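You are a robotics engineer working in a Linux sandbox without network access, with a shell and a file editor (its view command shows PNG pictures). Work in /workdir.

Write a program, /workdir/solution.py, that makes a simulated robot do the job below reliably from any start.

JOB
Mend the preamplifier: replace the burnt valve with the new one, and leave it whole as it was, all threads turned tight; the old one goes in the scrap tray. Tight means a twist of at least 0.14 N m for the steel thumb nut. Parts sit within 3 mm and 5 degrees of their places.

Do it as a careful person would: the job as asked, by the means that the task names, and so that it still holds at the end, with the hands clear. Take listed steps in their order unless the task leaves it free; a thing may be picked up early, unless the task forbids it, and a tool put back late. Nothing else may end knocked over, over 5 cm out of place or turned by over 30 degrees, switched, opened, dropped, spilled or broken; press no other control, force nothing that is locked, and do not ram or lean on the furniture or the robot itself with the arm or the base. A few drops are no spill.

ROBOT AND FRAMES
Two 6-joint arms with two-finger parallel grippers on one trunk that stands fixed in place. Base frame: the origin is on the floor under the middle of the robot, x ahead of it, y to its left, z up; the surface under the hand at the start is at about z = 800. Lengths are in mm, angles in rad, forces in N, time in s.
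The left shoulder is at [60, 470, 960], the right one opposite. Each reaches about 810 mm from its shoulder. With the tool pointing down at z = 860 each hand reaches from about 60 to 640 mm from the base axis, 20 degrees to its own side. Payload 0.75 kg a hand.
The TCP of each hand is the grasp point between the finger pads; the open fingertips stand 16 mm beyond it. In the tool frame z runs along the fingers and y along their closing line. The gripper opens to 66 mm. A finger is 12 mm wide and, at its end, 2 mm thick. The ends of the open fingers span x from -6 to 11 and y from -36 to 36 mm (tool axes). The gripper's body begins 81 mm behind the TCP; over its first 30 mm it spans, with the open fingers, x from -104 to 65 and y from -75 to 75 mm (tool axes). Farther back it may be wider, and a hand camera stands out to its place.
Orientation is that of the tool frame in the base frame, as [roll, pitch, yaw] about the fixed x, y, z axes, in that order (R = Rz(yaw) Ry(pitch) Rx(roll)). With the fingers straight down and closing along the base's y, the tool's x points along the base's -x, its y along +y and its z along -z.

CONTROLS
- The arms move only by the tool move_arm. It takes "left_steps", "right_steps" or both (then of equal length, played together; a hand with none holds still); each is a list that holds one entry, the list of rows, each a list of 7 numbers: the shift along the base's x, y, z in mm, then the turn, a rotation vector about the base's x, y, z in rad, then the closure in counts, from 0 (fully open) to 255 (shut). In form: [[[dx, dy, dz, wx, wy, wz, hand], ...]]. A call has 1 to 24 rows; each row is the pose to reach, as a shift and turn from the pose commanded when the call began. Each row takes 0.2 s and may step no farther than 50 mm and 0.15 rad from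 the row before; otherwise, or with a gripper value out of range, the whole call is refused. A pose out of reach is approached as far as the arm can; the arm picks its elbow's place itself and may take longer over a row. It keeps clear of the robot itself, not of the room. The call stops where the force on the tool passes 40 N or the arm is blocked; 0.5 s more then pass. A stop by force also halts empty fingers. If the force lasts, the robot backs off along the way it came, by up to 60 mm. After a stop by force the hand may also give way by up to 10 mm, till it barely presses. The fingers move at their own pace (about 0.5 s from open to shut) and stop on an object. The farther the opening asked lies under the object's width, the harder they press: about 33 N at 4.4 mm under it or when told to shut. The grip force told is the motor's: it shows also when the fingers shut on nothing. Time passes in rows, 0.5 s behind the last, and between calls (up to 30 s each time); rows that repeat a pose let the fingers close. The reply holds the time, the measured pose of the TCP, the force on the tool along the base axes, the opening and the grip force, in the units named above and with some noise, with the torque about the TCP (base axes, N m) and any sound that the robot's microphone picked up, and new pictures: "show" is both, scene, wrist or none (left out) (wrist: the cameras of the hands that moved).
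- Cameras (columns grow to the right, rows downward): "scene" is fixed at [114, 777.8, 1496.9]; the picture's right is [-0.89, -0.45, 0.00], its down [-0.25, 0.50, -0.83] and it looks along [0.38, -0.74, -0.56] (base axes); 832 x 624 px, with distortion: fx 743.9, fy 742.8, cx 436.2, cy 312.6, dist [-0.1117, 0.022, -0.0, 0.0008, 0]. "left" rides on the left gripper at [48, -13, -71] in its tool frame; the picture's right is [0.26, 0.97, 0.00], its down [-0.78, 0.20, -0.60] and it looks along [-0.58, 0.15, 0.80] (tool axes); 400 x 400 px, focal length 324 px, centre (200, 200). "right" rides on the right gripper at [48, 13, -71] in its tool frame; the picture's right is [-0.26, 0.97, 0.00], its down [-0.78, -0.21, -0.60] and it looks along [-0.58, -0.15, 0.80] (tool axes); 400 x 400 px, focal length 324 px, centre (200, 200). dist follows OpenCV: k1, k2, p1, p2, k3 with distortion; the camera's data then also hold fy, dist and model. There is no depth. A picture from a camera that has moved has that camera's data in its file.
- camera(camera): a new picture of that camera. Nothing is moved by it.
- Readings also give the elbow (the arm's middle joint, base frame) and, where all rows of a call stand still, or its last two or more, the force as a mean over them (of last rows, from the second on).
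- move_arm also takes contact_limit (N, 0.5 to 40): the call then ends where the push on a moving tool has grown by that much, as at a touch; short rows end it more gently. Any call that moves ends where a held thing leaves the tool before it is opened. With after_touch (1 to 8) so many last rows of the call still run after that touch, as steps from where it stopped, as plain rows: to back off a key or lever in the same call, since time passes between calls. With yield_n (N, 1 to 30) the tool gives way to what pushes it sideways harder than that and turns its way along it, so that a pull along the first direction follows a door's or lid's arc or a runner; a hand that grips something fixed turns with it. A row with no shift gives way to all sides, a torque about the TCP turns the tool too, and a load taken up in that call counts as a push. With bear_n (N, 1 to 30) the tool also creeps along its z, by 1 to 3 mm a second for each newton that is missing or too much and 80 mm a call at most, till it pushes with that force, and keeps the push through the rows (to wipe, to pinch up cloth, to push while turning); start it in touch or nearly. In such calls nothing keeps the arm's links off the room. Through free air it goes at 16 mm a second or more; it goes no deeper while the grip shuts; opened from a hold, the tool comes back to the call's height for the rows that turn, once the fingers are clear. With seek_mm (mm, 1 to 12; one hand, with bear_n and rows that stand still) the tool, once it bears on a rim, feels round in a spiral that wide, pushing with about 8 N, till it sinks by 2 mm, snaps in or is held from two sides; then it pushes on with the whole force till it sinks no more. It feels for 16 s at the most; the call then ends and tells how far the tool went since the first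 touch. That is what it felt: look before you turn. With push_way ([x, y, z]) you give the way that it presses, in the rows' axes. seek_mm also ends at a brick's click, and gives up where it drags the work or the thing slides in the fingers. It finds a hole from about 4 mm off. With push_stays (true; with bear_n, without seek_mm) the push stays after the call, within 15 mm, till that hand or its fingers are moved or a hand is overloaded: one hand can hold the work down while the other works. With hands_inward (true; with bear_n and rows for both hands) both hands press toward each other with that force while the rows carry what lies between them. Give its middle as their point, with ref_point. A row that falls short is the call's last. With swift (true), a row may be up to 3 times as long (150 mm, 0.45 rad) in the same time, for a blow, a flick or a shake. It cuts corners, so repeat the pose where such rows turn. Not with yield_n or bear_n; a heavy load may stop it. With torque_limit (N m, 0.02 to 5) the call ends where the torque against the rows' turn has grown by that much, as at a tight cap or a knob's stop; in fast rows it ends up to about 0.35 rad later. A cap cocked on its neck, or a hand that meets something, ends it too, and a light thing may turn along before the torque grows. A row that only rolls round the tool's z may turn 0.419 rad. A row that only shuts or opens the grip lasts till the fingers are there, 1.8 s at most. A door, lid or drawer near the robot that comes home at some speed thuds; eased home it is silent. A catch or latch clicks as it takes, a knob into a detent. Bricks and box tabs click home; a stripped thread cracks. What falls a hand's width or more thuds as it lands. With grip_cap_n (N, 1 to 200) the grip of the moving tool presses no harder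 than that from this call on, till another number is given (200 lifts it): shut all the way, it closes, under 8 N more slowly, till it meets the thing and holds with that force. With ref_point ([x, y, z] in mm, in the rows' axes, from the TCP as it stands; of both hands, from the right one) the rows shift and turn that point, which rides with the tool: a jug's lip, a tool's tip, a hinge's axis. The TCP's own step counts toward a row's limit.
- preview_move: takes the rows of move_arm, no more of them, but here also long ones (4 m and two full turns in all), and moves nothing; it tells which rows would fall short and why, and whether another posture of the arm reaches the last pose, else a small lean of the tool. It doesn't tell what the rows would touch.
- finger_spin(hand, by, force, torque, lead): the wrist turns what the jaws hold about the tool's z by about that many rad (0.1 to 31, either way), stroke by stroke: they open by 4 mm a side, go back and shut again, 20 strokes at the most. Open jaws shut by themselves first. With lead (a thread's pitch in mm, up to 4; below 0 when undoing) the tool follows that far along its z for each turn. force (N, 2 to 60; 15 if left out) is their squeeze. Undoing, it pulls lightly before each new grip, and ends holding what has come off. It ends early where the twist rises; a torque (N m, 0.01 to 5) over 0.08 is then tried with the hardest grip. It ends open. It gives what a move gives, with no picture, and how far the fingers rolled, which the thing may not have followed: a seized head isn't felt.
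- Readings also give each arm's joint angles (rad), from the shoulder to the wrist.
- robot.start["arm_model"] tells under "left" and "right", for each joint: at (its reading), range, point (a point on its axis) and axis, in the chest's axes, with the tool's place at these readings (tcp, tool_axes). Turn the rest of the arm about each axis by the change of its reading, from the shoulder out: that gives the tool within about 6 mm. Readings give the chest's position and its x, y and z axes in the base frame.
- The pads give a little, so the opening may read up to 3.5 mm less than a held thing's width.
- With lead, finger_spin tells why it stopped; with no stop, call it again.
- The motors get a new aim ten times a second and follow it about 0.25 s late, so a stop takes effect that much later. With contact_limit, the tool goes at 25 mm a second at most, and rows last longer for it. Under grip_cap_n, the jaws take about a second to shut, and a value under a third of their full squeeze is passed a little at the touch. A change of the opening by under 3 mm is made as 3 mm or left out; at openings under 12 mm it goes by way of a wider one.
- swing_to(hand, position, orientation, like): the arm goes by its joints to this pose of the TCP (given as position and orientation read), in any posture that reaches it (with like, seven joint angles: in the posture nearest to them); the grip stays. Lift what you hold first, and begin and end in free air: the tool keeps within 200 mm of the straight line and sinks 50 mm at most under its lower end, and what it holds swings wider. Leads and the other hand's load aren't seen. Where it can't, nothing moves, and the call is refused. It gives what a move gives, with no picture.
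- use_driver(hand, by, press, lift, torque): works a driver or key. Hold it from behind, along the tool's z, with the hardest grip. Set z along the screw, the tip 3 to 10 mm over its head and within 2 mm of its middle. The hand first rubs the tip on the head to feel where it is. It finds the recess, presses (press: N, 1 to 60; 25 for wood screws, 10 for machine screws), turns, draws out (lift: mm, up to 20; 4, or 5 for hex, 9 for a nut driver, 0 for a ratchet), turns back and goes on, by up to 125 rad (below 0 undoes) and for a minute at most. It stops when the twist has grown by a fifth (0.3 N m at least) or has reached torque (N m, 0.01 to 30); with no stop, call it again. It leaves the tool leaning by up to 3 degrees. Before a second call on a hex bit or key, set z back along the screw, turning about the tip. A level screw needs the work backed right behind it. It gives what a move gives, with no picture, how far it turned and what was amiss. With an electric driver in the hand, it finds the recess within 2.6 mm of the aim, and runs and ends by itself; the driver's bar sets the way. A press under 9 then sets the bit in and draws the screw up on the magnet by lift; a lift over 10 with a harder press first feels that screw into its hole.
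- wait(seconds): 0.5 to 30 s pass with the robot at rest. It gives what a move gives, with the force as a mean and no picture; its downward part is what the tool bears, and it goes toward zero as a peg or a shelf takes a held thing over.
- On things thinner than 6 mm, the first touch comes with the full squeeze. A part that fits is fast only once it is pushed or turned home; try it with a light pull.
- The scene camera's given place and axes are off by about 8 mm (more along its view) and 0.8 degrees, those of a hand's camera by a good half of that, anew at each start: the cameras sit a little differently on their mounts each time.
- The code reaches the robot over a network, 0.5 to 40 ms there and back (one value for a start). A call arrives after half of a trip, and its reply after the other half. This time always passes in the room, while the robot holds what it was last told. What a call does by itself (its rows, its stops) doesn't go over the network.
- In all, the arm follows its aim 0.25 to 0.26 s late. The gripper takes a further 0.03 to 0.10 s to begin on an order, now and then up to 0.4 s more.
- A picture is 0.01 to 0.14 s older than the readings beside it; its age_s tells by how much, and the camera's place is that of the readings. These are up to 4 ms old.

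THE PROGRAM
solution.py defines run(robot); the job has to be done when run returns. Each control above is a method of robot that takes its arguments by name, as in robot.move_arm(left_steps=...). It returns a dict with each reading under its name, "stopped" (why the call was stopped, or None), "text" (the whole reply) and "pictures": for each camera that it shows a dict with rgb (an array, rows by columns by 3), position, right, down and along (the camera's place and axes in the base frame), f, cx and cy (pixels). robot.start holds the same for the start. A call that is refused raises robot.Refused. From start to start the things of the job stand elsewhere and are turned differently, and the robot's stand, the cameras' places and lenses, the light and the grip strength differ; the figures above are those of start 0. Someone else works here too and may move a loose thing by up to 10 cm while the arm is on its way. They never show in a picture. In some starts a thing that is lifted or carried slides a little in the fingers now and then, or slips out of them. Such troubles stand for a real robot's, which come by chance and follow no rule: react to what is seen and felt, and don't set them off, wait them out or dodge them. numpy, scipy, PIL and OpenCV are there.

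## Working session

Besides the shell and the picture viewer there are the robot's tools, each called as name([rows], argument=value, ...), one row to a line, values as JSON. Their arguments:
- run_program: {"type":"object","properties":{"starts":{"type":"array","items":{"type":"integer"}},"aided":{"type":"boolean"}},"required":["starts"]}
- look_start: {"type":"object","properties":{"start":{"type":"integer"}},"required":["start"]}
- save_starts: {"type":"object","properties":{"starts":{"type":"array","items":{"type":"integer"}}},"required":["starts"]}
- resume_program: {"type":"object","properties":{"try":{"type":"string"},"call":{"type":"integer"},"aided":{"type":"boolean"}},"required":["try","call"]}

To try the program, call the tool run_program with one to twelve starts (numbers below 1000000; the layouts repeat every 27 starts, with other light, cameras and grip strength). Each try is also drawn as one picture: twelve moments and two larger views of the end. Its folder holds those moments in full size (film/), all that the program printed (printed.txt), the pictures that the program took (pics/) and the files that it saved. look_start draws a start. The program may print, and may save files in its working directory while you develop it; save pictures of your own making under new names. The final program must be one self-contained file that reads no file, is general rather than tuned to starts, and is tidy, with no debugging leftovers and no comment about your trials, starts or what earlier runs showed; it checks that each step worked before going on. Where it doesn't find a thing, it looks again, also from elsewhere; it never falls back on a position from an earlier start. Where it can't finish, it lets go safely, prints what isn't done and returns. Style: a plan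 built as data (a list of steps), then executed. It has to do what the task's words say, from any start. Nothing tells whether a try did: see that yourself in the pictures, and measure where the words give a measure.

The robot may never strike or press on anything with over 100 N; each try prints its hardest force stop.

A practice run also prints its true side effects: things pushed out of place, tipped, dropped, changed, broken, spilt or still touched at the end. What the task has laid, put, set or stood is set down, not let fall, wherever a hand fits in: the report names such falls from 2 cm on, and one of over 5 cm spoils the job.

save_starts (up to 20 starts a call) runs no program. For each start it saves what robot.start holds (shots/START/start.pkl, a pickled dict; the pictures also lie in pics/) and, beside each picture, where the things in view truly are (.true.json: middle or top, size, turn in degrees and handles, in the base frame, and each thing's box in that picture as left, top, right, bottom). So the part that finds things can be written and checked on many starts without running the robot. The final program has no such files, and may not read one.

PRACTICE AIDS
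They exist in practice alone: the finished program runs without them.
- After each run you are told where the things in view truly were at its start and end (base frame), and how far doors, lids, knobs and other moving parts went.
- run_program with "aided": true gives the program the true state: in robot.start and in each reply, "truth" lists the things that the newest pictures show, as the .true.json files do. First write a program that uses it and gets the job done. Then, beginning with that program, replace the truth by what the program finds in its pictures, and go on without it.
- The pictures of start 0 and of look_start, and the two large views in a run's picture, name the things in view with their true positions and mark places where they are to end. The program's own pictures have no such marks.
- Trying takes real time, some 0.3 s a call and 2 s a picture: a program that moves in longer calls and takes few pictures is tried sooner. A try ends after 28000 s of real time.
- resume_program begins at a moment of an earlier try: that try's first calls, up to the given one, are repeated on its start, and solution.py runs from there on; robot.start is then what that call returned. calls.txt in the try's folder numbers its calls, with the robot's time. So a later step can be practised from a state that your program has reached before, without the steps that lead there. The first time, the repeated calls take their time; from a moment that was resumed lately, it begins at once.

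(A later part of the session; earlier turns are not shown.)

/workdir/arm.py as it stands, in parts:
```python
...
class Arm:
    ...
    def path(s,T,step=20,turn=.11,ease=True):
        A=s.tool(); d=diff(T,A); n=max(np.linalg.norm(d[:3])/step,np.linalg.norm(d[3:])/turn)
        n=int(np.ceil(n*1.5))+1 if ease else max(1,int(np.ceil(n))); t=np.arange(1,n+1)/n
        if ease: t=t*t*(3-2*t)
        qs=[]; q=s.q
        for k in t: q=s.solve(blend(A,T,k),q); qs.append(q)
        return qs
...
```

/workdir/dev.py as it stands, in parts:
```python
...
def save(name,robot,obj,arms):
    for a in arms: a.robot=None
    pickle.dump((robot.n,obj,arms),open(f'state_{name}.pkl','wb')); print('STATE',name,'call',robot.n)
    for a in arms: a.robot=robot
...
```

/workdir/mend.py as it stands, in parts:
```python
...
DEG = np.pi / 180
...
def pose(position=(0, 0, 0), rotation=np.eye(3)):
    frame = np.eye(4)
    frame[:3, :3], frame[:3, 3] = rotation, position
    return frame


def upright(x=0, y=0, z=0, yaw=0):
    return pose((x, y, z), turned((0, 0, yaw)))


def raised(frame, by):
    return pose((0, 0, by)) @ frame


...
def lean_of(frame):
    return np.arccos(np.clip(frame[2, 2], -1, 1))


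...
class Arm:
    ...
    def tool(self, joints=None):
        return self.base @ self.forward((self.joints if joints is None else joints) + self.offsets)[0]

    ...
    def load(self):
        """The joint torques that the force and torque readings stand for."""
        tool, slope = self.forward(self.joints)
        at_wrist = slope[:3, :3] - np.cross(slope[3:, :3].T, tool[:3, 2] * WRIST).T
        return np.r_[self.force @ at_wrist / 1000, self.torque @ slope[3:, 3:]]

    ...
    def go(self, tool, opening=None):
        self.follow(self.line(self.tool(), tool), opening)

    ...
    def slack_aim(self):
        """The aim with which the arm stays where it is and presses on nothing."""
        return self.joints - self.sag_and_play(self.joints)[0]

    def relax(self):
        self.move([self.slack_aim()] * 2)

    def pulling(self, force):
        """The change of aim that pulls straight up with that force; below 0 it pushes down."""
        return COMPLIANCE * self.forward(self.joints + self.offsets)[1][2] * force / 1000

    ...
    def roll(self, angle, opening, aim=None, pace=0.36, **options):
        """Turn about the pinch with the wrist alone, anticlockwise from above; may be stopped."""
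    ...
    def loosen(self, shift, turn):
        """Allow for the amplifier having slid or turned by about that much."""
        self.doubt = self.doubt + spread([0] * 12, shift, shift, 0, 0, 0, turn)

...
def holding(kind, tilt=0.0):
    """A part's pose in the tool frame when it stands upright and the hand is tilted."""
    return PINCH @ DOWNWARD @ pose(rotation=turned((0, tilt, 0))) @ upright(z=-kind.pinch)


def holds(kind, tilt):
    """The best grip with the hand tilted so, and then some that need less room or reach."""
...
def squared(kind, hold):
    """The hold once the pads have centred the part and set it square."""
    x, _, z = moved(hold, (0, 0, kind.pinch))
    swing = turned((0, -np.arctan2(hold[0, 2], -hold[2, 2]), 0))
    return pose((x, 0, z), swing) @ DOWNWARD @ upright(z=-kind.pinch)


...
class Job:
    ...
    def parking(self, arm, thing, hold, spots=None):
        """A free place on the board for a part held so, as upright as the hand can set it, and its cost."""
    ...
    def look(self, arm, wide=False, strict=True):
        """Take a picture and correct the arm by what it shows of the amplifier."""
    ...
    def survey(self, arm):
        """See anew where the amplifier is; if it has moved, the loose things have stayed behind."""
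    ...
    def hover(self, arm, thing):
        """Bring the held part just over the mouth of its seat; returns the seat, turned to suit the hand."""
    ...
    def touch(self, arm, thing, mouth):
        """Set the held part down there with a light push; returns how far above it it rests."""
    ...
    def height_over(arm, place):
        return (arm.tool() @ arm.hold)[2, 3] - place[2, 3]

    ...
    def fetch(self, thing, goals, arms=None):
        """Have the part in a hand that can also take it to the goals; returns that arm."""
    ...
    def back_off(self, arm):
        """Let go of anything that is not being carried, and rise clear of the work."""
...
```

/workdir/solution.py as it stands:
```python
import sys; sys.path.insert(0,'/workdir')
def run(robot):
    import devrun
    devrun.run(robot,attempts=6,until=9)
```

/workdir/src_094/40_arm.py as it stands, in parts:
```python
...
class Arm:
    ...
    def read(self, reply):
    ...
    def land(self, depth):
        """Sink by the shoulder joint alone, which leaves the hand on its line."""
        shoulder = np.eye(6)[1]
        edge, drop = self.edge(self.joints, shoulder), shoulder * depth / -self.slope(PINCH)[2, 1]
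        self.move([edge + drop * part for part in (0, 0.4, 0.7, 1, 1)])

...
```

```bash
cd /workdir && cp mend.py solution.py; for s in 410 408 400; do echo == $s; sed -n '/STEP 8/,$p' runs/095_start$s/trace.txt | cut -c1-190; done
```

```text
== 410
 354   536 STEP 8 put_on guard
 356   542   sight left 0.84 237 [-1.5  0.2 -0.  -0.   0.   0.3] at [ -0.8 249.9 891.5]
 356   542   thing 0.9 200 [-1.5 -0.  -0.3  0.  -0.   0.4] mid [  0.1 250.7 823. ] lean 0 
 358   543   sight left 0.54 54 [ 0.6 -0.1 -0.1 -0.   0.  -0.1] at [ -0.7 247.6 856.4]
 358   543   thing 0.9 200 [ 0.4 -0.2  0.2 -0.   0.  -0.1] mid [  0.6 250.5 823.1] lean 0 
 359   545   trim [-1.2 -0.5  0.6 -0.  -0.1 -0.4] -> [ 0.9 -0.7 -0.1 -0.  -0.  -0.6] 1 True
 361   547   trim [-0.2  0.1  4.1  0.1 -0.   0.3] -> [ 0.9  0.   0.8 -0.  -0.2  0.2] 1 True
 362   548   take guard left pinch [  1.5 250.5 827.3] yaw -90 tilt 0 [-3.3  0.5  0.8] 65.9 [([389.0, 370.0, 823.0], -91.0, 0)]
 363   549   shut guard left pinch [  1.6 250.4 827.4] yaw -90 tilt 0 [-5.1  1.5  1.4] 51.0 
 364   551   lift guard left pinch [ -0.3 250.7 849.3] yaw -90 tilt 0 [ 0.1  0.4 -8.8] 51.0 
 367   558   slide 0.83 [ 0.1  0.   0.1 -0.   0.1  0. ] err (array([0.6, 0.2, 1. ]), 1)
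 367   558   sight left 0.95 56 [ 0.5 -0.5 -0.1  0.  -0.   0.1] at [ -2.1  -2.5 989.8]
 369   559   slide 0.86 [ 0.1  0.  -0.2 -0.  -0.1 -0. ] err (array([-0.3,  0.2,  1.6]), 1)
 369   559   sight left 0.87 81 [-0.1 -0.1  0.1 -0.  -0.   0.1] at [ -1.8  -2.  973.2]
 370   561   hover guard left pinch [  0.5   0.4 957. ] yaw -90 tilt 0 [ 1.1 -2.2  3.8] 51.0 
 371   562   trim [ 0.6  0.3  6.5  0.2 -0.   0.1] -> [ 0.5  0.   4.9  0.4 -0.1 -0.1] 1 True
 372   564   land 6.9 [ 0.8 -0.8 10.5] [-5.4  6.   0. ]
 373   565   pull -9 [  0.2  -0.6 944.1] [ 3.6 -5.6 12.9] 51.0 lifting -10.4
 374   566   pull -9 [  0.4  -0.6 944. ] [ 6.4 -5.7 18.3] 51.0 lifting -15.1
 374   566   touch -6.6 [ 0.5  0.2 -6.6 -0.8  1.1 -0.1] seat [ 0.2 -0.5]
 374   566   enter guard left pinch [  0.4  -0.6 944. ] yaw -90 tilt 1 [ 6.4 -5.7 18.3] 51.0 
 375   566   pull -9 [  0.4  -0.6 944. ] [ 3.  -2.9 16.8] 51.0 lifting -15.4
 376   567   pull -9 [  0.4  -0.7 944. ] [ 1.4 -1.4 14.9] 51.0 lifting -14.3
 377   568   pull -9 [  0.4  -0.7 944. ] [ 2.  -1.9 14.3] 51.0 lifting -13.4
 377   568 MISHAP the guard catches on the way down
 382   577   slide 0.69 [ 1.2  0.1  0.6  0.  -5.3 -0.1] err (array([-1.1,  1.7,  2.1]), 4)
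 382   577   sight left 0.91 172 [-1.5  0.3 -0.   0.   0.  -0.3] at [ -31.4   91.3 1077.7]
 385   586   slide 0.83 [ 0.2  0.1 -0.6  0.  -0.4  0. ] err (array([2.2, 0.1, 1.1]), 0)
 385   586   sight left 0.73 99 [ 0.9 -0.1  0.3 -0.   0.   0. ] at [ -0.4  -2.5 988.2]
 387   587   slide 0.87 [-0.2  0.  -0.1  0.  -0.1  0. ] err (array([0.6, 0.7, 1.1]), 0)
 387   587   sight left 0.7 74 [ 0.5  0.1  0.  -0.   0.   0. ] at [ -1.3  -1.9 972.5]
 388   589   hover guard left pinch [ -0.4   0.2 955.5] yaw -90 tilt 6 [ 0.  -0.2  2.4] 51.0 
 389   590   land 6.8 [-0.4 -0.4 12.8] [-8.7 11.6  0.3]
 390   592   pull -9 [ -0.8  -0.2 944.9] [ 4.7 -3.9  7.9] 51.0 lifting -5.8
 391   592   pull -9 [ -0.6  -0.1 944. ] [-1.   0.5 11.6] 51.0 lifting -12.6
 391   592   touch -6.7 [-0.  -0.6 -6.7 -1.   1.  -0.6] seat [-0.6  0. ]
 391   592   enter guard left pinch [ -0.6  -0.1 944. ] yaw -91 tilt 7 [-1.   0.5 11.6] 51.0 
 392   593   pull -9 [ -0.6  -0.1 944. ] [ 5.7 -6.3 14.8] 51.0 lifting -12.1
 393   594   pull -9 [ -0.7  -0.  944. ] [ 6.1 -4.9 15. ] 51.0 lifting -12.6
 394   595   pull -9 [ -0.7  -0.  944. ] [ 6.  -5.4 14.9] 51.0 lifting -12.4
 394   595 MISHAP the guard catches on the way down
 399   604   slide 0.72 [ 1.  -0.   0.9  0.  -5.5 -0.1] err (array([-0.8,  1.2,  1.4]), 10)
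 399   604   sight left 0.92 172 [-1.1  0.  -0.   0.   0.  -0.2] at [ -30.7   90.4 1077.5]
 402   613   slide 0.75 [ 0.2  0.  -0.6  0.  -0.2  0.1] err (array([1.9, 0.1, 1. ]), 0)
 402   613   sight left 0.57 77 [ 1.  -0.5  0.2  0.   0.   0. ] at [ -3.   -4.2 988.6]
 404   615   slide 0.76 [-0.3  0.  -0.  -0.  -0.1  0. ] err (array([1.1, 1. , 1.4]), 0)
 404   615   sight left 0.64 110 [0.4 0.  0.  0.  0.  0.1] at [ -3.   -3.4 971.7]
 405   616   hover guard left pinch [ -0.5   1.  956.3] yaw -90 tilt 12 [ 0.6 -1.6  4.8] 51.0 
 407   619   trim [-0.3  1.3  5.9  0.2  0.  -0. ] -> [ 0.1 -0.3  4.1  0.   0.2  0. ] 2 True
 408   620   land 6.1 [ 0.2 -0.4 10.1] [-7.8  9.  -2. ]
 409   621   pull -9 [  0.   -0.4 940.3] [-2.   3.   1.1] 51.0 lifting -2.6
 410   622   pull -9 [  0.   -0.6 937. ] [ 2.3 -2.9  9.6] 51.0 lifting -9.0
 411   623   pull -9 [  0.1  -0.5 937. ] [ 0.1 -1.3 12.8] 51.0 lifting -13.4
 411   623   touch -13.4 [  0.1   0.  -13.4  -1.5   1.    0. ] seat [ 0.  -0.1]
 411   623   enter guard left pinch [  0.1  -0.5 937. ] yaw -90 tilt 13 [ 0.1 -1.3 12.8] 51.0 
 411   623   settle guard left pinch [  0.1  -0.5 937. ] yaw -90 tilt 13 [ 0.1 -1.3 12.8] 51.0 
 414   627   release guard left pinch [ -0.9   0.9 961.5] yaw -90 tilt 13 [ 1.2 -2.4 -6.1] 65.9 
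== 408
 351   536 STEP 8 put_on guard
 353   541   sight left 0.88 241 [-0.3  0.2 -0.2 -0.   0.   0.1] at [ -2.5 246.2 890.2]
 353   541   thing 0.92 204 [ 0.  -0.1 -0.2 -0.  -0.  -0.1] mid [  0.9 249.8 822.8] lean 0 
 355   543   sight left 0.71 56 [ 0.4 -0.  -0.  -0.   0.  -0. ] at [ -1.6 245.8 856.1]
 355   543   thing 0.91 208 [ 0.2  0.1  0.  -0.  -0.  -0. ] mid [  1.1 250.  822.8] lean 0 
 356   544   trim [-2.8 -1.7  0.6 -0.   0.4 -0.2] -> [ 0.   0.1 -0.5 -0.  -0.1 -0. ] 1 True
 359   547   trim [-0.2 -0.3  3.8  0.  -0.3 -0.1] -> [-0.3  0.3 -0.1  0.2 -0.  -0. ] 2 True
 360   548   take guard left pinch [  0.8 249.9 826.3] yaw -90 tilt 0 [-4.1 -0.1  0.6] 66.0 [([439.0, 467.0, 823.0], -91.0, 0)]
 361   550   shut guard left pinch [  0.8 249.9 826.3] yaw -90 tilt 0 [ 0.9 -0.4  0.6] 51.2 
 362   551   lift guard left pinch [  0.5 251.  849.5] yaw -90 tilt 0 [ 1.2 -0.1 -8.8] 51.2 
 365   558   slide 0.91 [-0.5  0.  -0.3  0.  -0.1  0.1] err (array([0.7, 0.9, 1.5]), 0)
 365   558   sight left 0.98 48 [ 0.4 -0.2  0.  -0.  -0.   0. ] at [ -2.8  -4.  987.6]
 367   560   slide 0.90 [-0.  0.  0.  0.  0.  0.] err (array([0.6, 0.7, 1.4]), 0)
 367   560   sight left 0.94 71 [-0.1 -0.   0.1 -0.  -0.   0. ] at [ -3.2  -3.1 973.1]
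 368   562   hover guard left pinch [ -1.8   0.7 952.2] yaw -90 tilt 1 [-10.4   5.8  -3.5] 51.2 
 371   565   trim [-1.9  1.5  2.2  0.5  0.6  0.1] -> [-0.3  0.2  4.   0.1 -0.   0. ] 3 True
 372   566   land 6.0 [-0.2 -0.  12.8] [-7.5  5.   1.1]
 373   567   pull -9 [ -0.1  -0.2 944.8] [ 3.4 -2.1  7.2] 51.2 lifting -5.6
 374   568   pull -9 [ -0.3   0.  943.4] [-0.1  0.6 10.3] 51.2 lifting -10.6
 374   568   touch -6.7 [-0.8 -0.4 -6.7 -0.8  0.6 -0.4] seat [-0.4  0.8]
 374   568   enter guard left pinch [ -0.3   0.  943.4] yaw -91 tilt 1 [-0.1  0.6 10.3] 51.2 
 375   569   pull -9 [ -0.3   0.  943.4] [ 2.8 -1.1 13.1] 51.2 lifting -12.0
 376   570   pull -9 [ -0.3   0.  943.4] [ 2.2 -1.6 13.2] 51.2 lifting -12.2
 377   571   pull -9 [ -0.2   0.  943.4] [ 1.2 -0.8 13.7] 51.2 lifting -13.3
 377   571 MISHAP the guard catches on the way down
 382   580   slide 0.76 [ 0.8  0.   0.7  0.  -4.9 -0.1] err (array([-1.5, -0.2,  1.7]), 4)
 382   580   sight left 0.9 197 [-1.5 -0.7  0.  -0.   0.  -0.1] at [ -30.5   80.2 1071.7]
 385   589   slide 0.88 [ 0.1 -0.  -0.6  0.  -0.3  0. ] err (array([2.3, 0.9, 1.2]), 0)
 385   589   sight left 0.75 81 [ 1.  -0.2  0.1 -0.   0.   0.1] at [ -1.8  -5.3 987.3]
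 387   590   slide 0.85 [-0.  0.  0.  0.  0.  0.] err (array([0.9, 1.9, 1.7]), 1)
 387   590   sight left 0.9 66 [ 0.5  0.6  0.1 -0.   0.  -0. ] at [ -1.8  -3.7 971.3]
 388   592   hover guard left pinch [ -0.6  -1.5 955.8] yaw -90 tilt 5 [ 1.2 -0.4  4.2] 51.2 
 392   596   trim [-0.7 -0.7  5.9 -0.   0.3 -0.1] -> [0.4 0.3 4.2 0.1 0.  0.1] 4 True
 393   598   land 6.2 [ 0.5  0.7 10.4] [-1.8  2.3  2.4]
 394   599   pull -9 [  0.4  -0.1 940.8] [ 3.8 -1.9  3.7] 51.2 lifting -2.1
 395   600   pull -9 [  0.4  -0.2 936.1] [ 1.5 -0.7  8.2] 51.2 lifting -7.9
 396   601   pull -9 [  0.6  -0.1 936.1] [ 4.5 -3.4 15.8] 51.2 lifting -14.2
 396   601   touch -13.8 [ -0.9   0.4 -13.8  -1.2   1.    0.1] seat [0.4 0.9]
 396   601   enter guard left pinch [  0.6  -0.1 936.1] yaw -90 tilt 7 [ 4.5 -3.4 15.8] 51.2 
 396   601   settle guard left pinch [  0.6  -0.1 936.1] yaw -90 tilt 7 [ 4.5 -3.4 15.8] 51.2 
 399   604   release guard left pinch [  0.2   0.1 961.8] yaw -90 tilt 7 [ 2.8 -1.6 -6.8] 66.0 
== 400
 354   522 STEP 8 put_on guard
 356   528   sight left 0.9 238 [-0.7 -0.3  0.1 -0.   0.   0.1] at [ -2.9 248.8 890.3]
 356   528   thing 0.93 206 [ 0.5  0.5  0.  -0.   0.  -0.2] mid [  0.9 251.  822.5] lean 0 
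 358   529   sight left 0.87 54 [ 0.4  0.  -0.1 -0.   0.  -0.1] at [ -0.6 250.7 855.5]
 358   529   thing 0.9 213 [ 0.2 -0.1 -0.2 -0.   0.  -0.1] mid [  1.1 250.9 822.2] lean 0 
 359   530   trim [-1.6  2.2  0.6  0.1 -0.1  0.1] -> [ 0.1  0.1 -0.6  0.3  0.  -0.4] 1 True
 361   533   trim [ 0.5 -0.1  3.7  0.1 -0.2 -0.2] -> [ 0.1 -0.5  0.5  0.1  0.2 -0.3] 1 True
 362   534   take guard left pinch [  1.4 250.4 826.3] yaw -91 tilt 0 [-3.4  0.4 -0.5] 65.9 [([386.0, 420.0, 823.0], -92.0, 0)]
 363   535   shut guard left pinch [  1.6 250.  826.4] yaw -91 tilt 0 [-7.   2.3  0.1] 51.0 
 364   536   lift guard left pinch [  0.1 250.6 848.1] yaw -91 tilt 1 [-0.6 -1.  -9.1] 51.0 
 367   543   slide 0.93 [ 0.6  0.1 -0.4  0.1 -0.4  0.2] err (array([ 0.8, -0.8,  1.1]), 0)
 367   543   sight left 0.94 51 [ 0.7 -0.3  0.  -0.  -0.   0.1] at [ -1.5  -3.1 989.7]
 369   545   slide 0.91 [ 0.2  0.  -0.1  0.   0.   0. ] err (array([0.3, 0.2, 1.2]), 0)
 369   545   sight left 0.9 80 [-0.1 -0.1  0.1 -0.  -0.   0. ] at [ -2.   -2.5 974. ]
 370   546   hover guard left pinch [ -0.1   0.2 956.5] yaw -90 tilt 0 [0.1 0.1 4.8] 51.0 
 373   550   trim [-0.   0.4  5.6 -0.   0.   0.1] -> [-0.1  0.3  3.3  0.2  0.3  0.1] 3 True
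 374   551   land 5.3 [ 0.1  0.3 12.2] [-4.1  4.3  3.2]
 375   552   pull -9 [  0.2   0.1 950.2] [-1.7  1.2 11.8] 51.0 lifting -12.8
 375   552   touch -0.6 [-0.3  0.2 -0.6 -0.5  0.5  0.4] seat [0.2 0.3]
 379   557   trim [-1.2 -0.4  6.3  0.   0.2 -0.3] -> [ 0.4 -0.6  4.7 -0.3 -0.  -0.3] 3 True
 380   558   land 6.7 [ 1.   0.6 12.3] [-4.   4.1  3.6]
 381   559   pull -9 [  0.9  -0.1 945.1] [ 4.2 -3.5  5.4] 51.0 lifting -3.0
 382   560   pull -9 [  0.8  -0.1 939.7] [ 2.  -1.9  3.4] 51.0 lifting -2.2
 383   561   pull -9 [  0.9  -0.3 937. ] [ 3.7 -3.9  7.1] 51.0 lifting -4.9
 383   561   touch -13.8 [  0.7   0.5 -13.8  -1.1   0.5   0. ] seat [ 0.8 -0. ]
 383   561   enter guard left pinch [  0.9  -0.3 937. ] yaw -90 tilt 1 [ 3.7 -3.9  7.1] 51.0 
 383   561   settle guard left pinch [  0.9  -0.3 937. ] yaw -90 tilt 1 [ 3.7 -3.9  7.1] 51.0 
 386   564   release guard left pinch [  0.2   1.  961.8] yaw -90 tilt 2 [ 1.9 -1.2 -6.4] 65.9 
```

```bash
cd /workdir && cat > wiggle_test.py <<'E'
"""Dev: put the guard on with a forced yaw error, and try wiggles when one end catches."""
import devrun, mend as M, numpy as np
from mend import *
log=devrun.log
def run(robot,resume,cases,turns=(2,-2,-2,3,3,-3)):
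    def script(job):
        job.step=8
        g=job.things['guard']; out=[]
        for yaw,x,y in cases:
            try:
                arm=job.fetch(g,[g.seat])
                mouth=raised(job.hover(arm,g),g.kind.mouth)
                h=job.touch(arm,g,mouth@upright(x,y,0,yaw*DEG)); hs=[round(float(h),1)]
                if h<-4:
                    for t in (0,)+tuple(turns):
                        if job.height_over(arm,g.seat)>1:
                            arm.roll(t*DEG,0,arm.slack_aim()+arm.pulling(-9))
                            hs.append((t,round(float(job.height_over(arm,g.seat)),1)))
                out.append((yaw,x,y,hs)); log('CASE',out[-1])
                arm.relax(); arm.go(raised(arm.tool(),40)); arm.loosen(1,0.4*DEG); job.look(arm)
            except Mishap as m:
                out.append((yaw,x,y,str(m))); job.back_off(job.busy[0]); job.survey(job.busy[0])
        for o in out: print(o)
    devrun.run(robot,resume=resume,script=script)
E
cat > solution.py <<'E'
import sys; sys.path.insert(0,'/workdir')
def run(robot):
    import wiggle_test
    wiggle_test.run(robot,('095_start410',8),[(0,0,0),(0.4,0,0),(-0.4,0,0),(0.7,0,0),(-0.7,0,0),(0.5,0,0.7),(-0.5,0,0.7),(0.5,0,-0.7),(-0.5,0,-0.7),(0,0.7,0),(0,-0.7,0),(0,0,0)])
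E
sed -n '350,356p' runs/095_start410/calls.txt
```

```text
350 531.5 s move_arm
351 532.4 s move_arm
352 533.4 s move_arm
353 535.1 s move_arm
354 536.5 s move_arm
355 541.9 s move_arm
356 541.9 s camera
```

resume_program(try="095_start410", call=354, aided=true)

```text
start 410: the program ran to its end; ended at 777 s after 236 calls; force stops 0; side effects: valve guard is still touched; picture: runs/096_start410/film.png
truly, at the start (base frame, mm): valve guard middle [390.0, 115.0, 933.0], turned -90.0 degrees; tall valve middle [390.0, 165.0, 898.0], turned -90.0 degrees; tall valve middle [390.0, 65.0, 898.0], turned -90.0 degrees; new valve middle [310.0, -95.0, 846.0], turned 90.0 degrees; screening can middle [390.0, 115.0, 891.0], turned -90.0 degrees; steel thumb nut middle [390.0, 205.0, 949.0], turned -90.0 degrees; steel thumb nut middle [390.0, 25.0, 949.0], turned -90.0 degrees; scrap tray top [410.0, -80.0, 819.0], turned 77.0 degrees; preamplifier chassis middle [414.0, 115.0, 884.0], turned -90.0 degrees; scrap tray middle [410.0, -80.0, 828.0], turned 77.0 degrees; repair board middle [380.0, 145.0, 813.0], turned -90.0 degrees; preamplifier leaflet middle [645.0, 247.0, 933.0], turned -92.0 degrees
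truly, at the end (base frame, mm): valve guard middle [383.0, 121.0, 971.0], turned -91.0 degrees; tall valve middle [384.0, 170.0, 898.0], turned -91.0 degrees; tall valve middle [382.0, 70.0, 898.0], turned -91.0 degrees; new valve middle [383.0, 120.0, 888.0], turned 60.0 degrees; screening can middle [383.0, 120.0, 891.0], turned -91.0 degrees; steel thumb nut middle [319.0, 302.0, 822.0], turned 38.0 degrees; steel thumb nut middle [316.0, 434.0, 822.0], turned -127.0 degrees; burnt valve middle [415.0, -85.0, 829.0], turned 59.0 degrees; scrap tray top [410.0, -80.0, 819.0], turned 77.0 degrees; preamplifier chassis middle [407.0, 120.0, 884.0], turned -91.0 degrees; repair board middle [380.0, 145.0, 813.0], turned -90.0 degrees; scrap tray middle [410.0, -80.0, 828.0], turned 77.0 degrees; preamplifier leaflet middle [645.0, 247.0, 933.0], turned -92.0 degrees; map sheet middle [350.0, -580.0, 800.0], its own corners [[455.0, -431.0, 800.0], [245.0, -431.0, 800.0], [245.0, -728.0, 800.0], [455.0, -728.0, 800.0]], 100% lying open; box tag middle [600.0, -460.0, 800.0], turned -86.0 degrees
(0, 0, 0, [-6.8, (0, 5.9), (2, 5.8), (-2, 5.8), (-2, 5.8), (3, 5.8), (3, 5.8), (-3, 5.8)])
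(0.4, 0, 0, [-13.6])
(-0.4, 0, 0, [-7.0, (0, 5.7), (2, 5.6), (-2, 5.6), (-2, 5.6), (3, 5.7), (3, 5.7), (-3, 5.7)])
(0.7, 0, 0, [-5.4, (0, 7.3), (2, 7.2), (-2, 7.2), (-2, 7.1), (3, 7.0), (3, 7.0), (-3, 7.0)])
(-0.7, 0, 0, [-7.0, (0, 5.7), (2, 5.7), (-2, 5.7), (-2, 5.7), (3, 5.7), (3, 5.7), (-3, 5.7)])
(0.5, 0, 0.7, [-12.6])
(-0.5, 0, 0.7, [-12.7])
(0.5, 0, -0.7, [0.1])
(-0.5, 0, -0.7, [-6.8, (0, 5.8), (2, 5.8), (-2, 5.8), (-2, 5.8), (3, 5.8), (3, 5.8), (-3, 5.7)])
(0, 0.7, 0, [-5.7, (0, 7.0), (2, 7.0), (-2, 7.0), (-2, 7.0), (3, 2.6), (3, -0.4)])
(0, -0.7, 0, [-6.6, (0, 6.2), (2, 6.1), (-2, 6.1), (-2, 6.2), (3, 1.1), (3, -1.2)])
(0, 0, 0, [-5.9, (0, 6.8), (2, 6.8), (-2, 6.8), (-2, 6.9), (3, 2.1), (3, -0.4)])
DONE
calls 590 time 777.1 real 350
```

```bash
cd /workdir && cp mend.py solution.py; grep -E "roll|CASE|touch|slide" runs/096_start410/trace.txt | cut -c1-150 | sed -n '1,16p;26,52p;78,125p'
```

```text
 370   562   slide 0.87 [0.7 0.2 0.  0.1 0.  0.2] err (array([ 0.5, -0.3,  1.8]), 0)
 372   563   slide 0.88 [ 0.1  0.1 -0.2  0.  -0.   0.1] err (array([-0.1,  0.7,  1.5]), 0)
 380   573   touch -6.8 [ 0.4 -0.5 -6.8 -0.6  0.5 -0.5] seat [-0.5 -0.4]
 381   574   roll 0.0   [ -0.6   0.  943.5] [-2.8  4.1  9.9] twist -0.0 51.0 q6 -0.799
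 382   574   roll 0.035   [ -0.7  -0.  943.5] [-0.4  0.6 10.8] twist -0.32 51.0 q6 -0.795
 383   575   roll -0.035   [ -0.6  -0.  943.5] [ 5.2 -7.7 17.8] twist 0.33 51.0 q6 -0.795
 384   576   roll -0.035   [ -0.6  -0.1 943.5] [ 5.4 -6.7 17.1] twist 0.35 51.0 q6 -0.797
 385   577   roll 0.052   [ -0.6  -0.  943.4] [-1.5  3.6 10.4] twist -0.45 51.0 q6 -0.792
 386   577   roll 0.052   [ -0.6  -0.  943.4] [-1.9  2.3 11.8] twist -0.44 51.0 q6 -0.792
 387   578   roll -0.052   [ -0.6  -0.  943.4] [ 3.7 -5.9 14.8] twist 0.5 51.0 q6 -0.792
 387   578 CASE (0, 0, 0, [-6.8, (0, 5.9), (2, 5.8), (-2, 5.8), (-2, 5.8), (3, 5.8), (3, 5.8), (-3, 5.8)])
 390   580   slide 0.85 [ 1.1  0.   0.3  0.  -5.3 -0.1] err (array([-0.3,  1.1,  1.6]), 4)
 392   582   slide 0.85 [-0.  0. -0. -0. -0. -0.] err (array([-0.3,  0.8,  1.1]), 1)
 394   584   slide 0.85 [ 0. -0. -0. -0. -0. -0.] err (array([0.3, 1. , 2.2]), 0)
 400   591   touch -13.6 [  0.4   0.8 -13.6  -1.    0.7   0.1] seat [ 0.8 -0.4]
 400   591 CASE (0.4, 0, 0, [-13.6])
 420   609   roll 0.052   [ -1.1  -0.5 943.2] [-2.   2.8  9.9] twist -0.48 51.0 q6 -0.76
 421   610   roll -0.052   [ -1.   -0.4 943.2] [ 2.4 -4.7 15.7] twist 0.47 51.0 q6 -0.761
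 421   610 CASE (-0.4, 0, 0, [-7.0, (0, 5.7), (2, 5.6), (-2, 5.6), (-2, 5.6), (3, 5.7), (3, 5.7), (-3, 5.7)])
 424   612   slide 0.72 [ 0.2  0.1  1.5  0.  -5.  -0.1] err (array([0.4, 1. , 1.9]), 4)
 426   614   slide 0.72 [ 0.3 -0.1 -0.9 -0.  -0.7  0. ] err (array([-0.1,  0.2,  0.4]), 1)
 428   616   slide 0.80 [-0.3  0.1  0.9  0.   0.9 -0.1] err (array([0.4, 0.5, 1.5]), 1)
 437   627   touch -5.4 [-0.2 -0.  -5.4 -1.   0.8  0.3] seat [-0.   0.2]
 438   628   roll 0.0   [ -0.1  -0.4 943.4] [-1.4  1.8 12.8] twist 0.02 51.0 q6 -0.713
 439   629   roll 0.035   [ -0.1  -0.5 943.3] [-7.2  9.2  8.7] twist -0.32 51.0 q6 -0.713
 440   629   roll -0.035   [ -0.   -0.5 943.3] [-5.3  4.9 11.1] twist 0.34 51.0 q6 -0.713
 441   630   roll -0.035   [ -0.   -0.5 943.2] [-7.3  7.5  9.5] twist 0.39 51.0 q6 -0.713
 442   631   roll 0.052   [  0.4  -0.6 943.1] [ 4.2 -4.5 15.2] twist -0.43 51.0 q6 -0.705
 443   632   roll 0.052   [  0.4  -0.7 943.1] [-2.8  3.6 10.3] twist -0.39 51.0 q6 -0.702
 444   632   roll -0.052   [  0.4  -0.7 943.1] [-4.9  4.6  8. ] twist 0.43 51.0 q6 -0.708
 444   632 CASE (0.7, 0, 0, [-5.4, (0, 7.3), (2, 7.2), (-2, 7.2), (-2, 7.1), (3, 7.0), (3, 7.0), (-3, 7.0)])
 447   635   slide 0.77 [-0.6  0.  -0.   0.1  3.4  0. ] err (array([0. , 0.5, 1. ]), 5)
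 449   637   slide 0.77 [ 0.  0.  0.  0.  0. -0.] err (array([ 0. , -0. ,  1.3]), 0)
 451   639   slide 0.83 [ 0.7 -0.1 -1.  -0.1 -0.3 -0. ] err (array([-0.2,  0. ,  0.9]), 0)
 456   645   touch -7.0 [ 0.8 -0.6 -7.  -1.2  0.3  0.1] seat [-0.6 -0.8]
 457   646   roll 0.0   [ -0.6  -0.6 942.9] [ 1.3  0.3 13.3] twist -0.0 51.0 q6 -0.756
 458   646   roll 0.035   [ -0.6  -0.5 942.9] [-0.6  1.7 11.6] twist -0.32 51.0 q6 -0.756
 459   647   roll -0.035   [ -0.5  -0.5 942.9] [ 1.9 -4.  14.2] twist 0.33 51.0 q6 -0.756
 460   648   roll -0.035   [ -0.5  -0.5 942.8] [ 0.8 -2.1 13.9] twist 0.35 51.0 q6 -0.756
 461   649   roll 0.052   [ -0.6  -0.5 942.9] [-5.1  6.9  8.4] twist -0.46 51.0 q6 -0.755
 462   650   roll 0.052   [ -0.6  -0.6 942.8] [-4.3  6.2  8.5] twist -0.48 51.0 q6 -0.754
 463   650   roll -0.052   [ -0.6  -0.5 942.8] [-7.5  7.3  9.1] twist 0.52 51.0 q6 -0.756
 463   650 CASE (-0.7, 0, 0, [-7.0, (0, 5.7), (2, 5.7), (-2, 5.7), (-2, 5.7), (3, 5.7), (3, 5.7), (-3, 5.7)])
 529   719   roll -0.052   [ -1.1  -0.6 942.5] [ 1.7 -3.6 13.7] twist 0.5 51.0 q6 -0.729
 529   719 CASE (-0.5, 0, -0.7, [-6.8, (0, 5.8), (2, 5.8), (-2, 5.8), (-2, 5.8), (3, 5.8), (3, 5.8), (-3, 5.7)])
 532   722   slide 0.66 [ 0.3 -0.   1.7 -0.  -4.7 -0. ] err (array([0.1, 0.1, 2.3]), 5)
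 534   724   slide 0.74 [ 0.   0.1 -0.2  0.  -0.3 -0. ] err (array([ 0.1, -0.1, -0. ]), 0)
 536   725   slide 0.77 [ 0.2  0.  -0.2 -0.   0.  -0.1] err (array([ 0.1, -0.4,  0.1]), 0)
 541   732   touch -5.7 [ 0.9  0.4 -5.7 -0.7 -0.2 -0. ] seat [ 0.4 -1.6]
 542   732   roll 0.0   [  0.2  -2.2 942.4] [-2.6  4.  12.3] twist 0.02 51.0 q6 -0.709
 543   733   roll 0.035   [  0.2  -2.4 942.4] [-7.8 12.7  9.6] twist -0.28 51.0 q6 -0.709
 544   734   roll -0.035   [  0.3  -2.3 942.4] [ 4.1 -7.  16.9] twist 0.24 51.0 q6 -0.709
 545   735   roll -0.035   [  0.3  -2.2 942.4] [ 5.1 -6.  16.7] twist 0.25 51.0 q6 -0.709
 546   735   roll 0.052   [  1.5  -1.8 938. ] [ 3.5 -3.1  5.1] twist -0.31 51.2 q6 -0.688
 547   736   roll 0.052   [  1.6  -1.9 935. ] [-0.2  3.3  8.4] twist -0.48 51.0 q6 -0.685
 547   736 CASE (0, 0.7, 0, [-5.7, (0, 7.0), (2, 7.0), (-2, 7.0), (-2, 7.0), (3, 2.6), (3, -0.4)])
 550   738   slide 0.60 [-0.2 -0.   0.6  0.   0.3 -0.1] err (array([0.3, 0.2, 1.2]), 1)
 552   740   slide 0.61 [ 0.2 -0.  -0.9  0.  -0.9 -0.1] err (array([0.2, 0.1, 0.8]), 1)
 554   742   slide 0.65 [ 0.1 -0.  -0.2  0.  -0.1 -0.1] err (array([-0.2,  0. ,  1.4]), 1)
 560   750   touch -6.6 [ 0.9 -0.1 -6.6 -1.2  0.8 -0.4] seat [-0.1 -0.2]
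 561   750   roll 0.0   [ -0.1  -1.1 942.1] [  8.7 -12.1  18.3] twist -0.01 51.0 q6 -0.712
 562   751   roll 0.035   [ -0.1  -1.1 942.1] [-3.7  5.2 12.5] twist -0.29 51.0 q6 -0.712
 563   752   roll -0.035   [ -0.  -1. 942.] [ 4.9 -6.9 16. ] twist 0.32 51.0 q6 -0.713
 564   753   roll -0.035   [  0.1  -1.  942.1] [  5.9 -10.1  18. ] twist 0.36 51.0 q6 -0.713
 565   753   roll 0.052   [  1.2  -0.9 937. ] [ 3.2 -3.2  5. ] twist -0.21 51.4 q6 -0.691
 566   754   roll 0.052   [  1.6  -0.6 934.8] [ 5.6 -6.1 14.9] twist -0.48 51.0 q6 -0.687
 566   754 CASE (0, -0.7, 0, [-6.6, (0, 6.2), (2, 6.1), (-2, 6.1), (-2, 6.2), (3, 1.1), (3, -1.2)])
 569   757   slide 0.66 [ 0.3  0.   0.4  0.  -1.4 -0.1] err (array([ 0.3, -0.3,  2.1]), 1)
 571   758   slide 0.66 [-0.1 -0.   0.   0.  -0.1 -0.1] err (array([0.6, 0.6, 1.3]), 1)
 573   760   slide 0.73 [-0.3  0.   0.8  0.   1.  -0.1] err (array([-0.2,  0.2,  1.7]), 1)
 581   770   touch -5.9 [ 0.7  0.1 -5.9 -1.1  0.3 -0.4] seat [ 0.1 -0.7]
 582   771   roll 0.0   [ -0.   -1.5 941.5] [  7.2 -10.3  18.3] twist -0.02 51.0 q6 -0.706
 583   772   roll 0.035   [ -0.   -1.5 941.5] [ 2.6 -1.7 14.2] twist -0.35 51.0 q6 -0.706
 584   772   roll -0.035   [  0.1  -1.5 941.6] [-8.2 11.1  8.4] twist 0.35 51.0 q6 -0.707
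 585   773   roll -0.035   [  0.   -1.6 941.7] [-8.5 11.2  7.7] twist 0.36 51.0 q6 -0.709
 586   774   roll 0.052   [  1.4  -1.2 936.9] [ 4.1 -2.9  5.8] twist -0.22 51.2 q6 -0.688
 587   775   roll 0.052   [  1.5  -1.  934.4] [ 2.8 -2.3 10.9] twist -0.44 51.2 q6 -0.685
 587   775 CASE (0, 0, 0, [-5.9, (0, 6.8), (2, 6.8), (-2, 6.8), (-2, 6.9), (3, 2.1), (3, -0.4)])
 590   777   slide 0.64 [ 0.4 -0.  -0.5  0.  -1.2 -0.1] err (array([-0.2,  0.4,  0.9]), 1)
```

```bash
cd /workdir && cat > gstat.py <<'E'
import glob,re,numpy as np
rows=[]
for d in sorted(glob.glob('runs/*/trace.txt')):
    no=int(d.split('/')[1][:3])
    if no<40 or no==96: continue
    L=open(d).read().split('\n'); on=False; land=None; seq=[]
    for l in L:
        w=l.split()
        if len(w)<3: continue
        if w[2]=='STEP': on='put_on guard' in l
        if not on: continue
        nums=lambda s:[float(x) for x in re.findall(r'-?\d+\.?\d*',s)]
        if w[2]=='land': land=nums(l[l.index('['):l.index(']')])
        if w[2]=='touch' and land:
            t=nums(l[l.index('['):l.index(']')]); h=float(w[3]); seq.append([no,land[0],land[1],t[5],h])
        if w[2]=='settle' and seq: seq[-1][4]=-13
        if 'catches' in l and seq: seq[-1][4]=-6.5
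    if seq: print(d.split('/')[1],' '.join(f'({s[1]:.1f},{s[2]:.1f},{s[3]:.1f}:{s[4]:.0f})' for s in seq)); rows+=seq
rows=np.array(rows); np.save('gstat.npy',rows)
for lo,hi in ((-3,-0.7),(-0.7,-0.3),(-0.3,0.1),(0.1,0.5),(0.5,0.9),(0.9,3)):
    for c,name in ((1,'x'),(2,'y')):
        r=rows[(rows[:,c]>lo)&(rows[:,c]<=hi)]
        print(name,lo,hi,len(r),'ok',(r[:,4]<-9).sum(),'one',((r[:,4]>-9)&(r[:,4]<-4)).sum(),'none',(r[:,4]>-4).sum())
E
python3 gstat.py
```

```text
045_start0 (-0.1,0.6,0.0:-13)
045_start18 (-0.2,0.8,-0.0:-13)
045_start9 (-0.3,0.0,-0.1:-13)
057_start55 (-0.5,1.0,-0.1:-13)
057_start57 (0.0,0.7,-0.1:-13)
057_start60 (-0.8,0.5,-0.0:-13)
057_start67 (0.9,-0.1,0.1:-0) (0.5,1.5,-0.4:-13)
057_start73 (-0.0,-0.4,0.0:1) (1.0,0.5,0.1:1) (-0.4,-0.1,0.2:1) (0.6,-1.4,0.0:1) (0.7,1.7,-0.2:-13)
057_start78 (0.6,-1.1,-0.0:0) (0.8,0.9,-0.2:-13)
059_start58 (0.6,-0.4,0.1:-0) (0.1,1.5,-0.3:-13)
059_start59 (-0.7,-0.6,0.2:-13)
059_start62 (0.2,-0.6,0.1:-0) (1.0,0.2,-0.1:0) (-0.2,-0.0,-0.4:-13)
059_start64 (-0.2,1.1,-0.1:-6) (-0.4,0.2,0.2:-13)
059_start65 (0.3,0.1,-0.2:-13)
059_start69 (0.1,-0.4,-0.3:-6) (-0.3,-0.1,0.0:-13)
059_start71 (-0.0,0.7,-0.1:-13)
059_start72 (-0.4,0.4,-0.2:-13)
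059_start75 (-0.8,-1.8,0.2:-0) (0.3,0.1,-0.1:-13)
059_start76 (0.5,-0.8,0.1:0) (0.7,0.0,0.2:0) (-1.1,-0.7,0.1:0) (1.0,-1.0,0.1:0) (-0.1,1.6,-0.2:-13)
059_start79 (0.8,0.3,0.1:1) (0.1,0.9,-0.1:1) (-0.8,0.0,-0.2:1) (2.5,-1.9,0.1:1) (0.1,1.1,0.1:5) (1.5,1.9,-0.2:-6) (0.3,0.6,0.1:-13)
061_start108 (-0.8,0.5,0.0:-13) (-0.4,0.0,-0.2:-13) (-1.1,0.1,-0.1:-13) (-1.3,0.6,-0.3:-13) (-0.1,-0.4,-0.2:-13)
061_start109 (-0.4,-0.5,0.1:-0) (0.0,1.6,-0.1:-13) (0.3,-0.3,-0.1:-0) (0.1,1.0,-0.0:-13) (0.4,0.5,0.2:-13) (0.0,-0.1,-0.3:1) (0.5,0.9,0.4:-13) (0.0,-0.4,0.1:-1) (-0.3,1.3,-0.1:-13)
061_start110 (0.7,-0.7,-0.0:-0) (0.5,0.3,0.1:-0) (-0.8,-0.9,-0.1:-0) (1.0,-1.3,0.0:0) (-0.3,2.2,0.3:-6) (-0.1,-0.2,0.0:-13) (0.2,0.0,0.0:-0) (0.3,-0.0,0.0:0) (-1.0,-0.1,0.0:0) (1.4,-1.3,0.0:-0) (0.1,1.8,-0.1:-13) (-0.1,-0.7,-0.1:0) (0.6,-0.3,-0.0:0) (-1.1,-0.2,-0.0:0) (0.9,-1.5,0.1:0) (-0.3,2.1,0.2:-6) (-0.8,-0.1,-0.2:-13) (0.6,-0.2,0.1:0) (-0.2,1.3,0.7:-6) (-0.4,-0.2,-0.1:-13) (0.4,-0.3,0.3:0) (2.3,-0.8,-0.1:0) (-0.7,-1.0,0.1:-0) (0.8,-0.8,0.1:-0) (-0.8,0.4,-0.3:-0) (-0.4,-1.9,0.2:-0) (2.1,0.6,-0.2:-13)
061_start111 (-0.8,-0.3,-0.0:0) (0.2,1.3,-0.2:-13) (0.6,-0.2,-0.0:0) (-0.2,1.0,-0.2:-13) (-0.5,1.1,-0.3:-13) (0.4,-0.6,0.0:0) (0.1,1.1,-0.1:-13) (0.5,0.3,-0.2:-13)
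061_start112 (-0.2,-0.4,-0.1:-13) (-0.4,-0.5,0.1:-13) (-0.1,-0.8,-0.0:-13) (0.3,-1.0,-0.1:-13) (0.8,-0.9,-0.1:-13)
061_start113 (0.5,0.5,-0.2:-13) (-0.3,-0.5,-0.1:-13) (-0.2,-0.6,-0.0:-13) (-1.7,0.1,-0.2:-13) (-0.6,-0.3,-0.3:-13)
064_start148 (0.2,-0.4,-0.1:-13)
064_start159 (-0.7,0.1,-0.2:-13)
069_start200 (0.0,0.6,-0.1:-13)
069_start201 (-0.1,-0.4,0.2:0) (0.7,1.3,-0.3:-13)
069_start202 (-1.0,0.3,-0.1:0) (1.2,-0.6,-0.1:-13)
069_start203 (0.7,-0.1,0.1:-13)
069_start204 (-0.3,0.1,0.1:1) (-0.0,0.9,0.3:-6) (-0.5,0.6,-0.1:-13)
069_start205 (0.2,-0.7,-0.3:-6) (0.7,0.0,0.1:-13)
069_start206 (-0.4,0.1,-0.1:-13)
069_start207 (0.1,-0.6,0.1:-13)
069_start208 (-0.3,-0.1,-0.2:-13)
069_start209 (-0.3,-0.5,-0.1:-13)
069_start210 (-0.6,-0.3,-0.2:-13)
069_start211 (0.3,-0.1,-0.1:-13)
087_start318 (1.0,0.3,-0.0:0) (0.1,1.1,-0.1:-0) (-0.6,-0.8,-0.2:-13)
095_start308 (-0.5,-0.1,-0.0:-13)
095_start400 (0.1,0.3,0.4:-1) (1.0,0.6,0.0:-13)
095_start408 (-0.2,-0.0,-0.4:-6) (0.5,0.7,0.1:-13)
095_start410 (0.8,-0.8,-0.1:-6) (-0.4,-0.4,-0.6:-6) (0.2,-0.4,0.0:-13)
x -3 -0.7 18 ok 8 one 0 none 10
y -3 -0.7 23 ok 4 one 2 none 17
x -0.7 -0.3 26 ok 19 one 3 none 4
y -0.7 -0.3 26 ok 13 one 2 none 11
x -0.3 0.1 33 ok 19 one 5 none 9
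y -0.3 0.1 31 ok 18 one 1 none 12
x 0.1 0.5 23 ok 14 one 1 none 8
y 0.1 0.5 15 ok 7 one 0 none 8
x 0.5 0.9 19 ok 6 one 1 none 12
y 0.5 0.9 15 ok 13 one 1 none 1
x 0.9 3 12 ok 3 one 1 none 8
y 0.9 3 21 ok 14 one 5 none 2
```

```bash
cd /workdir && grep -n "tries\|SURE\|ATTEMPTS" mend.py | grep -v "def trim\|tries=" ; cat > park_test.py <<'E'
import pickle,sys,numpy as np,time
import mend as M
from mend import *
for run in ('095_start410','095_start408'):
    n,i,job=pickle.load(open(f'runs/{run}/state_5.pkl','rb'))
    for name in ('right nut','can','new valve'):
        t=job.things[name]; st=t.state; t.state='held'
        for arm in job.arms:
            out=[]
            for tilt in list(range(-170,181,10))+[-55,-45,45,55]:
                place,cost=job.parking(arm,t,holding(t.kind,tilt*DEG))
                out.append((tilt,None if place is None else round(lean_of(place)/DEG)))
            print(run,name,arm.side,'none:',sorted(a for a,b in out if b is None))
        t.state=st
E
time python3 park_test.py
```

```text
39:ATTEMPTS = 6
423:SURE = 0.55     # share of a shape's edges that a picture must show
1027:        for attempt in range(tries + 1):
1034:            if good or attempt == tries:
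1245:        self.tries = 0                  # of the present step; later ones vary their choices
1268:                    choices.append((place, cramped + twisted + 20 * self.tries * RANDOM.random()))
1355:        return SURE - max(0.03 * self.tries, 0.16 * (self.things["guard"].state in ("lost", "fallen")))
1486:        around = guard.place[:2, 3] + RANDOM.normal(size=2) * 10 * self.tries
1872:        if nut.state == "placed" and self.tries != 3:     # if that keeps failing, take it off and start afresh
1911:        for self.tries in range(ATTEMPTS):
1913:                if self.tries and "tray" in self.things:
095_start410 right nut left none: [-170, -160, -150, 150, 160, 170, 180]
095_start410 right nut right none: [-170, -160, -150, -140, 140, 150, 160, 170, 180]
095_start410 can left none: []
095_start410 can right none: []
095_start410 new valve left none: []
095_start410 new valve right none: []
095_start408 right nut left none: [-170, -160, -150, 150, 160, 170, 180]
095_start408 right nut right none: [-170, -160, -150, -140, -100, -90, 0, 90, 150, 160, 170, 180]
095_start408 can left none: []
095_start408 can right none: [-100, -90, 0, 90, 100, 180]
095_start408 new valve left none: []
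095_start408 new valve right none: [-90, 0, 90, 180]
real	0m54.210s
user	0m52.954s
sys	0m0.123s
```

```bash
cd /workdir && cat > park_test2.py <<'E'
import pickle,sys,numpy as np,time
from multiprocessing import Pool
import mend as M
from mend import *
n,i,job=pickle.load(open(f'runs/095_start410/state_2.pkl','rb'))
t=job.things['right nut']; t.state='held'
def one(a):
    tilt,rank,dz=a
    hold=squared(t.kind,pose((0,0,dz))@holds(t.kind,tilt*DEG)[rank])
    place,cost=job.parking(job.left,t,hold)
    return '  -' if place is None else '%3d'%round(lean_of(place)/DEG)
tilts=[-135,-120,-90,-70,-60,-55,-50,-47,-44,-40,-30,0,30,40,44,47,50,55,60,70,90,120,135]
print('rank dz ',' '.join('%4d'%a for a in tilts))
with Pool(8) as p:
  for rank in (0,1,2,3):
    for dz in (-2,0,2):
        print('%4d %2d '%(rank,dz),' '.join(' '+s for s in p.map(one,[(a,rank,dz) for a in tilts])))
E
nproc; time OMP_NUM_THREADS=1 python3 park_test2.py
```

```text
2
rank dz  -135 -120  -90  -70  -60  -55  -50  -47  -44  -40  -30    0   30   40   44   47   50   55   60   70   90  120  135
   0 -2    90   90   90    -    -    8    8    8    0    0    0    0    8    0    0    0    0    0    8   90   90    -    -
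   0  0    90   90   90   90   90    8    8    0    0    0    0    0    8    0    0    0    0    0    8   90   90   90   90
   0  2    90   90   90   90    8    8    8    0    0    0    0    0    8    0    0    0    0    0    8   90   90   90   90
   1 -2    90   90   90   90    8    8    8    0    0    0    0    0    8    0    0    0    0    0    8   90   90   90   90
   1  0    90   90   90   90    8    8    8    0    0    0    0    0    0    0    0    0    0    0    8   90   90   90   90
   1  2    90   90   90   90    8    8    0    0    0    0    0    0    0    0    0    0    0    0    8   90   90   90   90
   2 -2    90   90   90    -    -    -    -    -   90   90    -    -    -   90   90   90   90   90   90   90   90    -    -
   2  0    90   90   90   90   90    8    8    8    0    0    8    0    8    8    8    8    8    8    8   90   90   90   90
   2  2    90   90   90   90   90    8    8    8    0    0    0    0    8    8    0    0    0    8    8   90   90   90   90
   3 -2    90   90   90    -    -    -    -    -   90   90    -    -    -   90   90   90   90   90   90   90   90    -    -
   3  0    90   90   90   90   90   90   90   90   90   90    -    -    -   90   90   90   90   90   90   90   90   90   90
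   3  2    90   90   90   90   90   90   90   90   90   90    -    -    -   90   90   90   90   90   90   90   90   90   90
real	0m42.672s
user	1m21.093s
sys	0m0.187s
```

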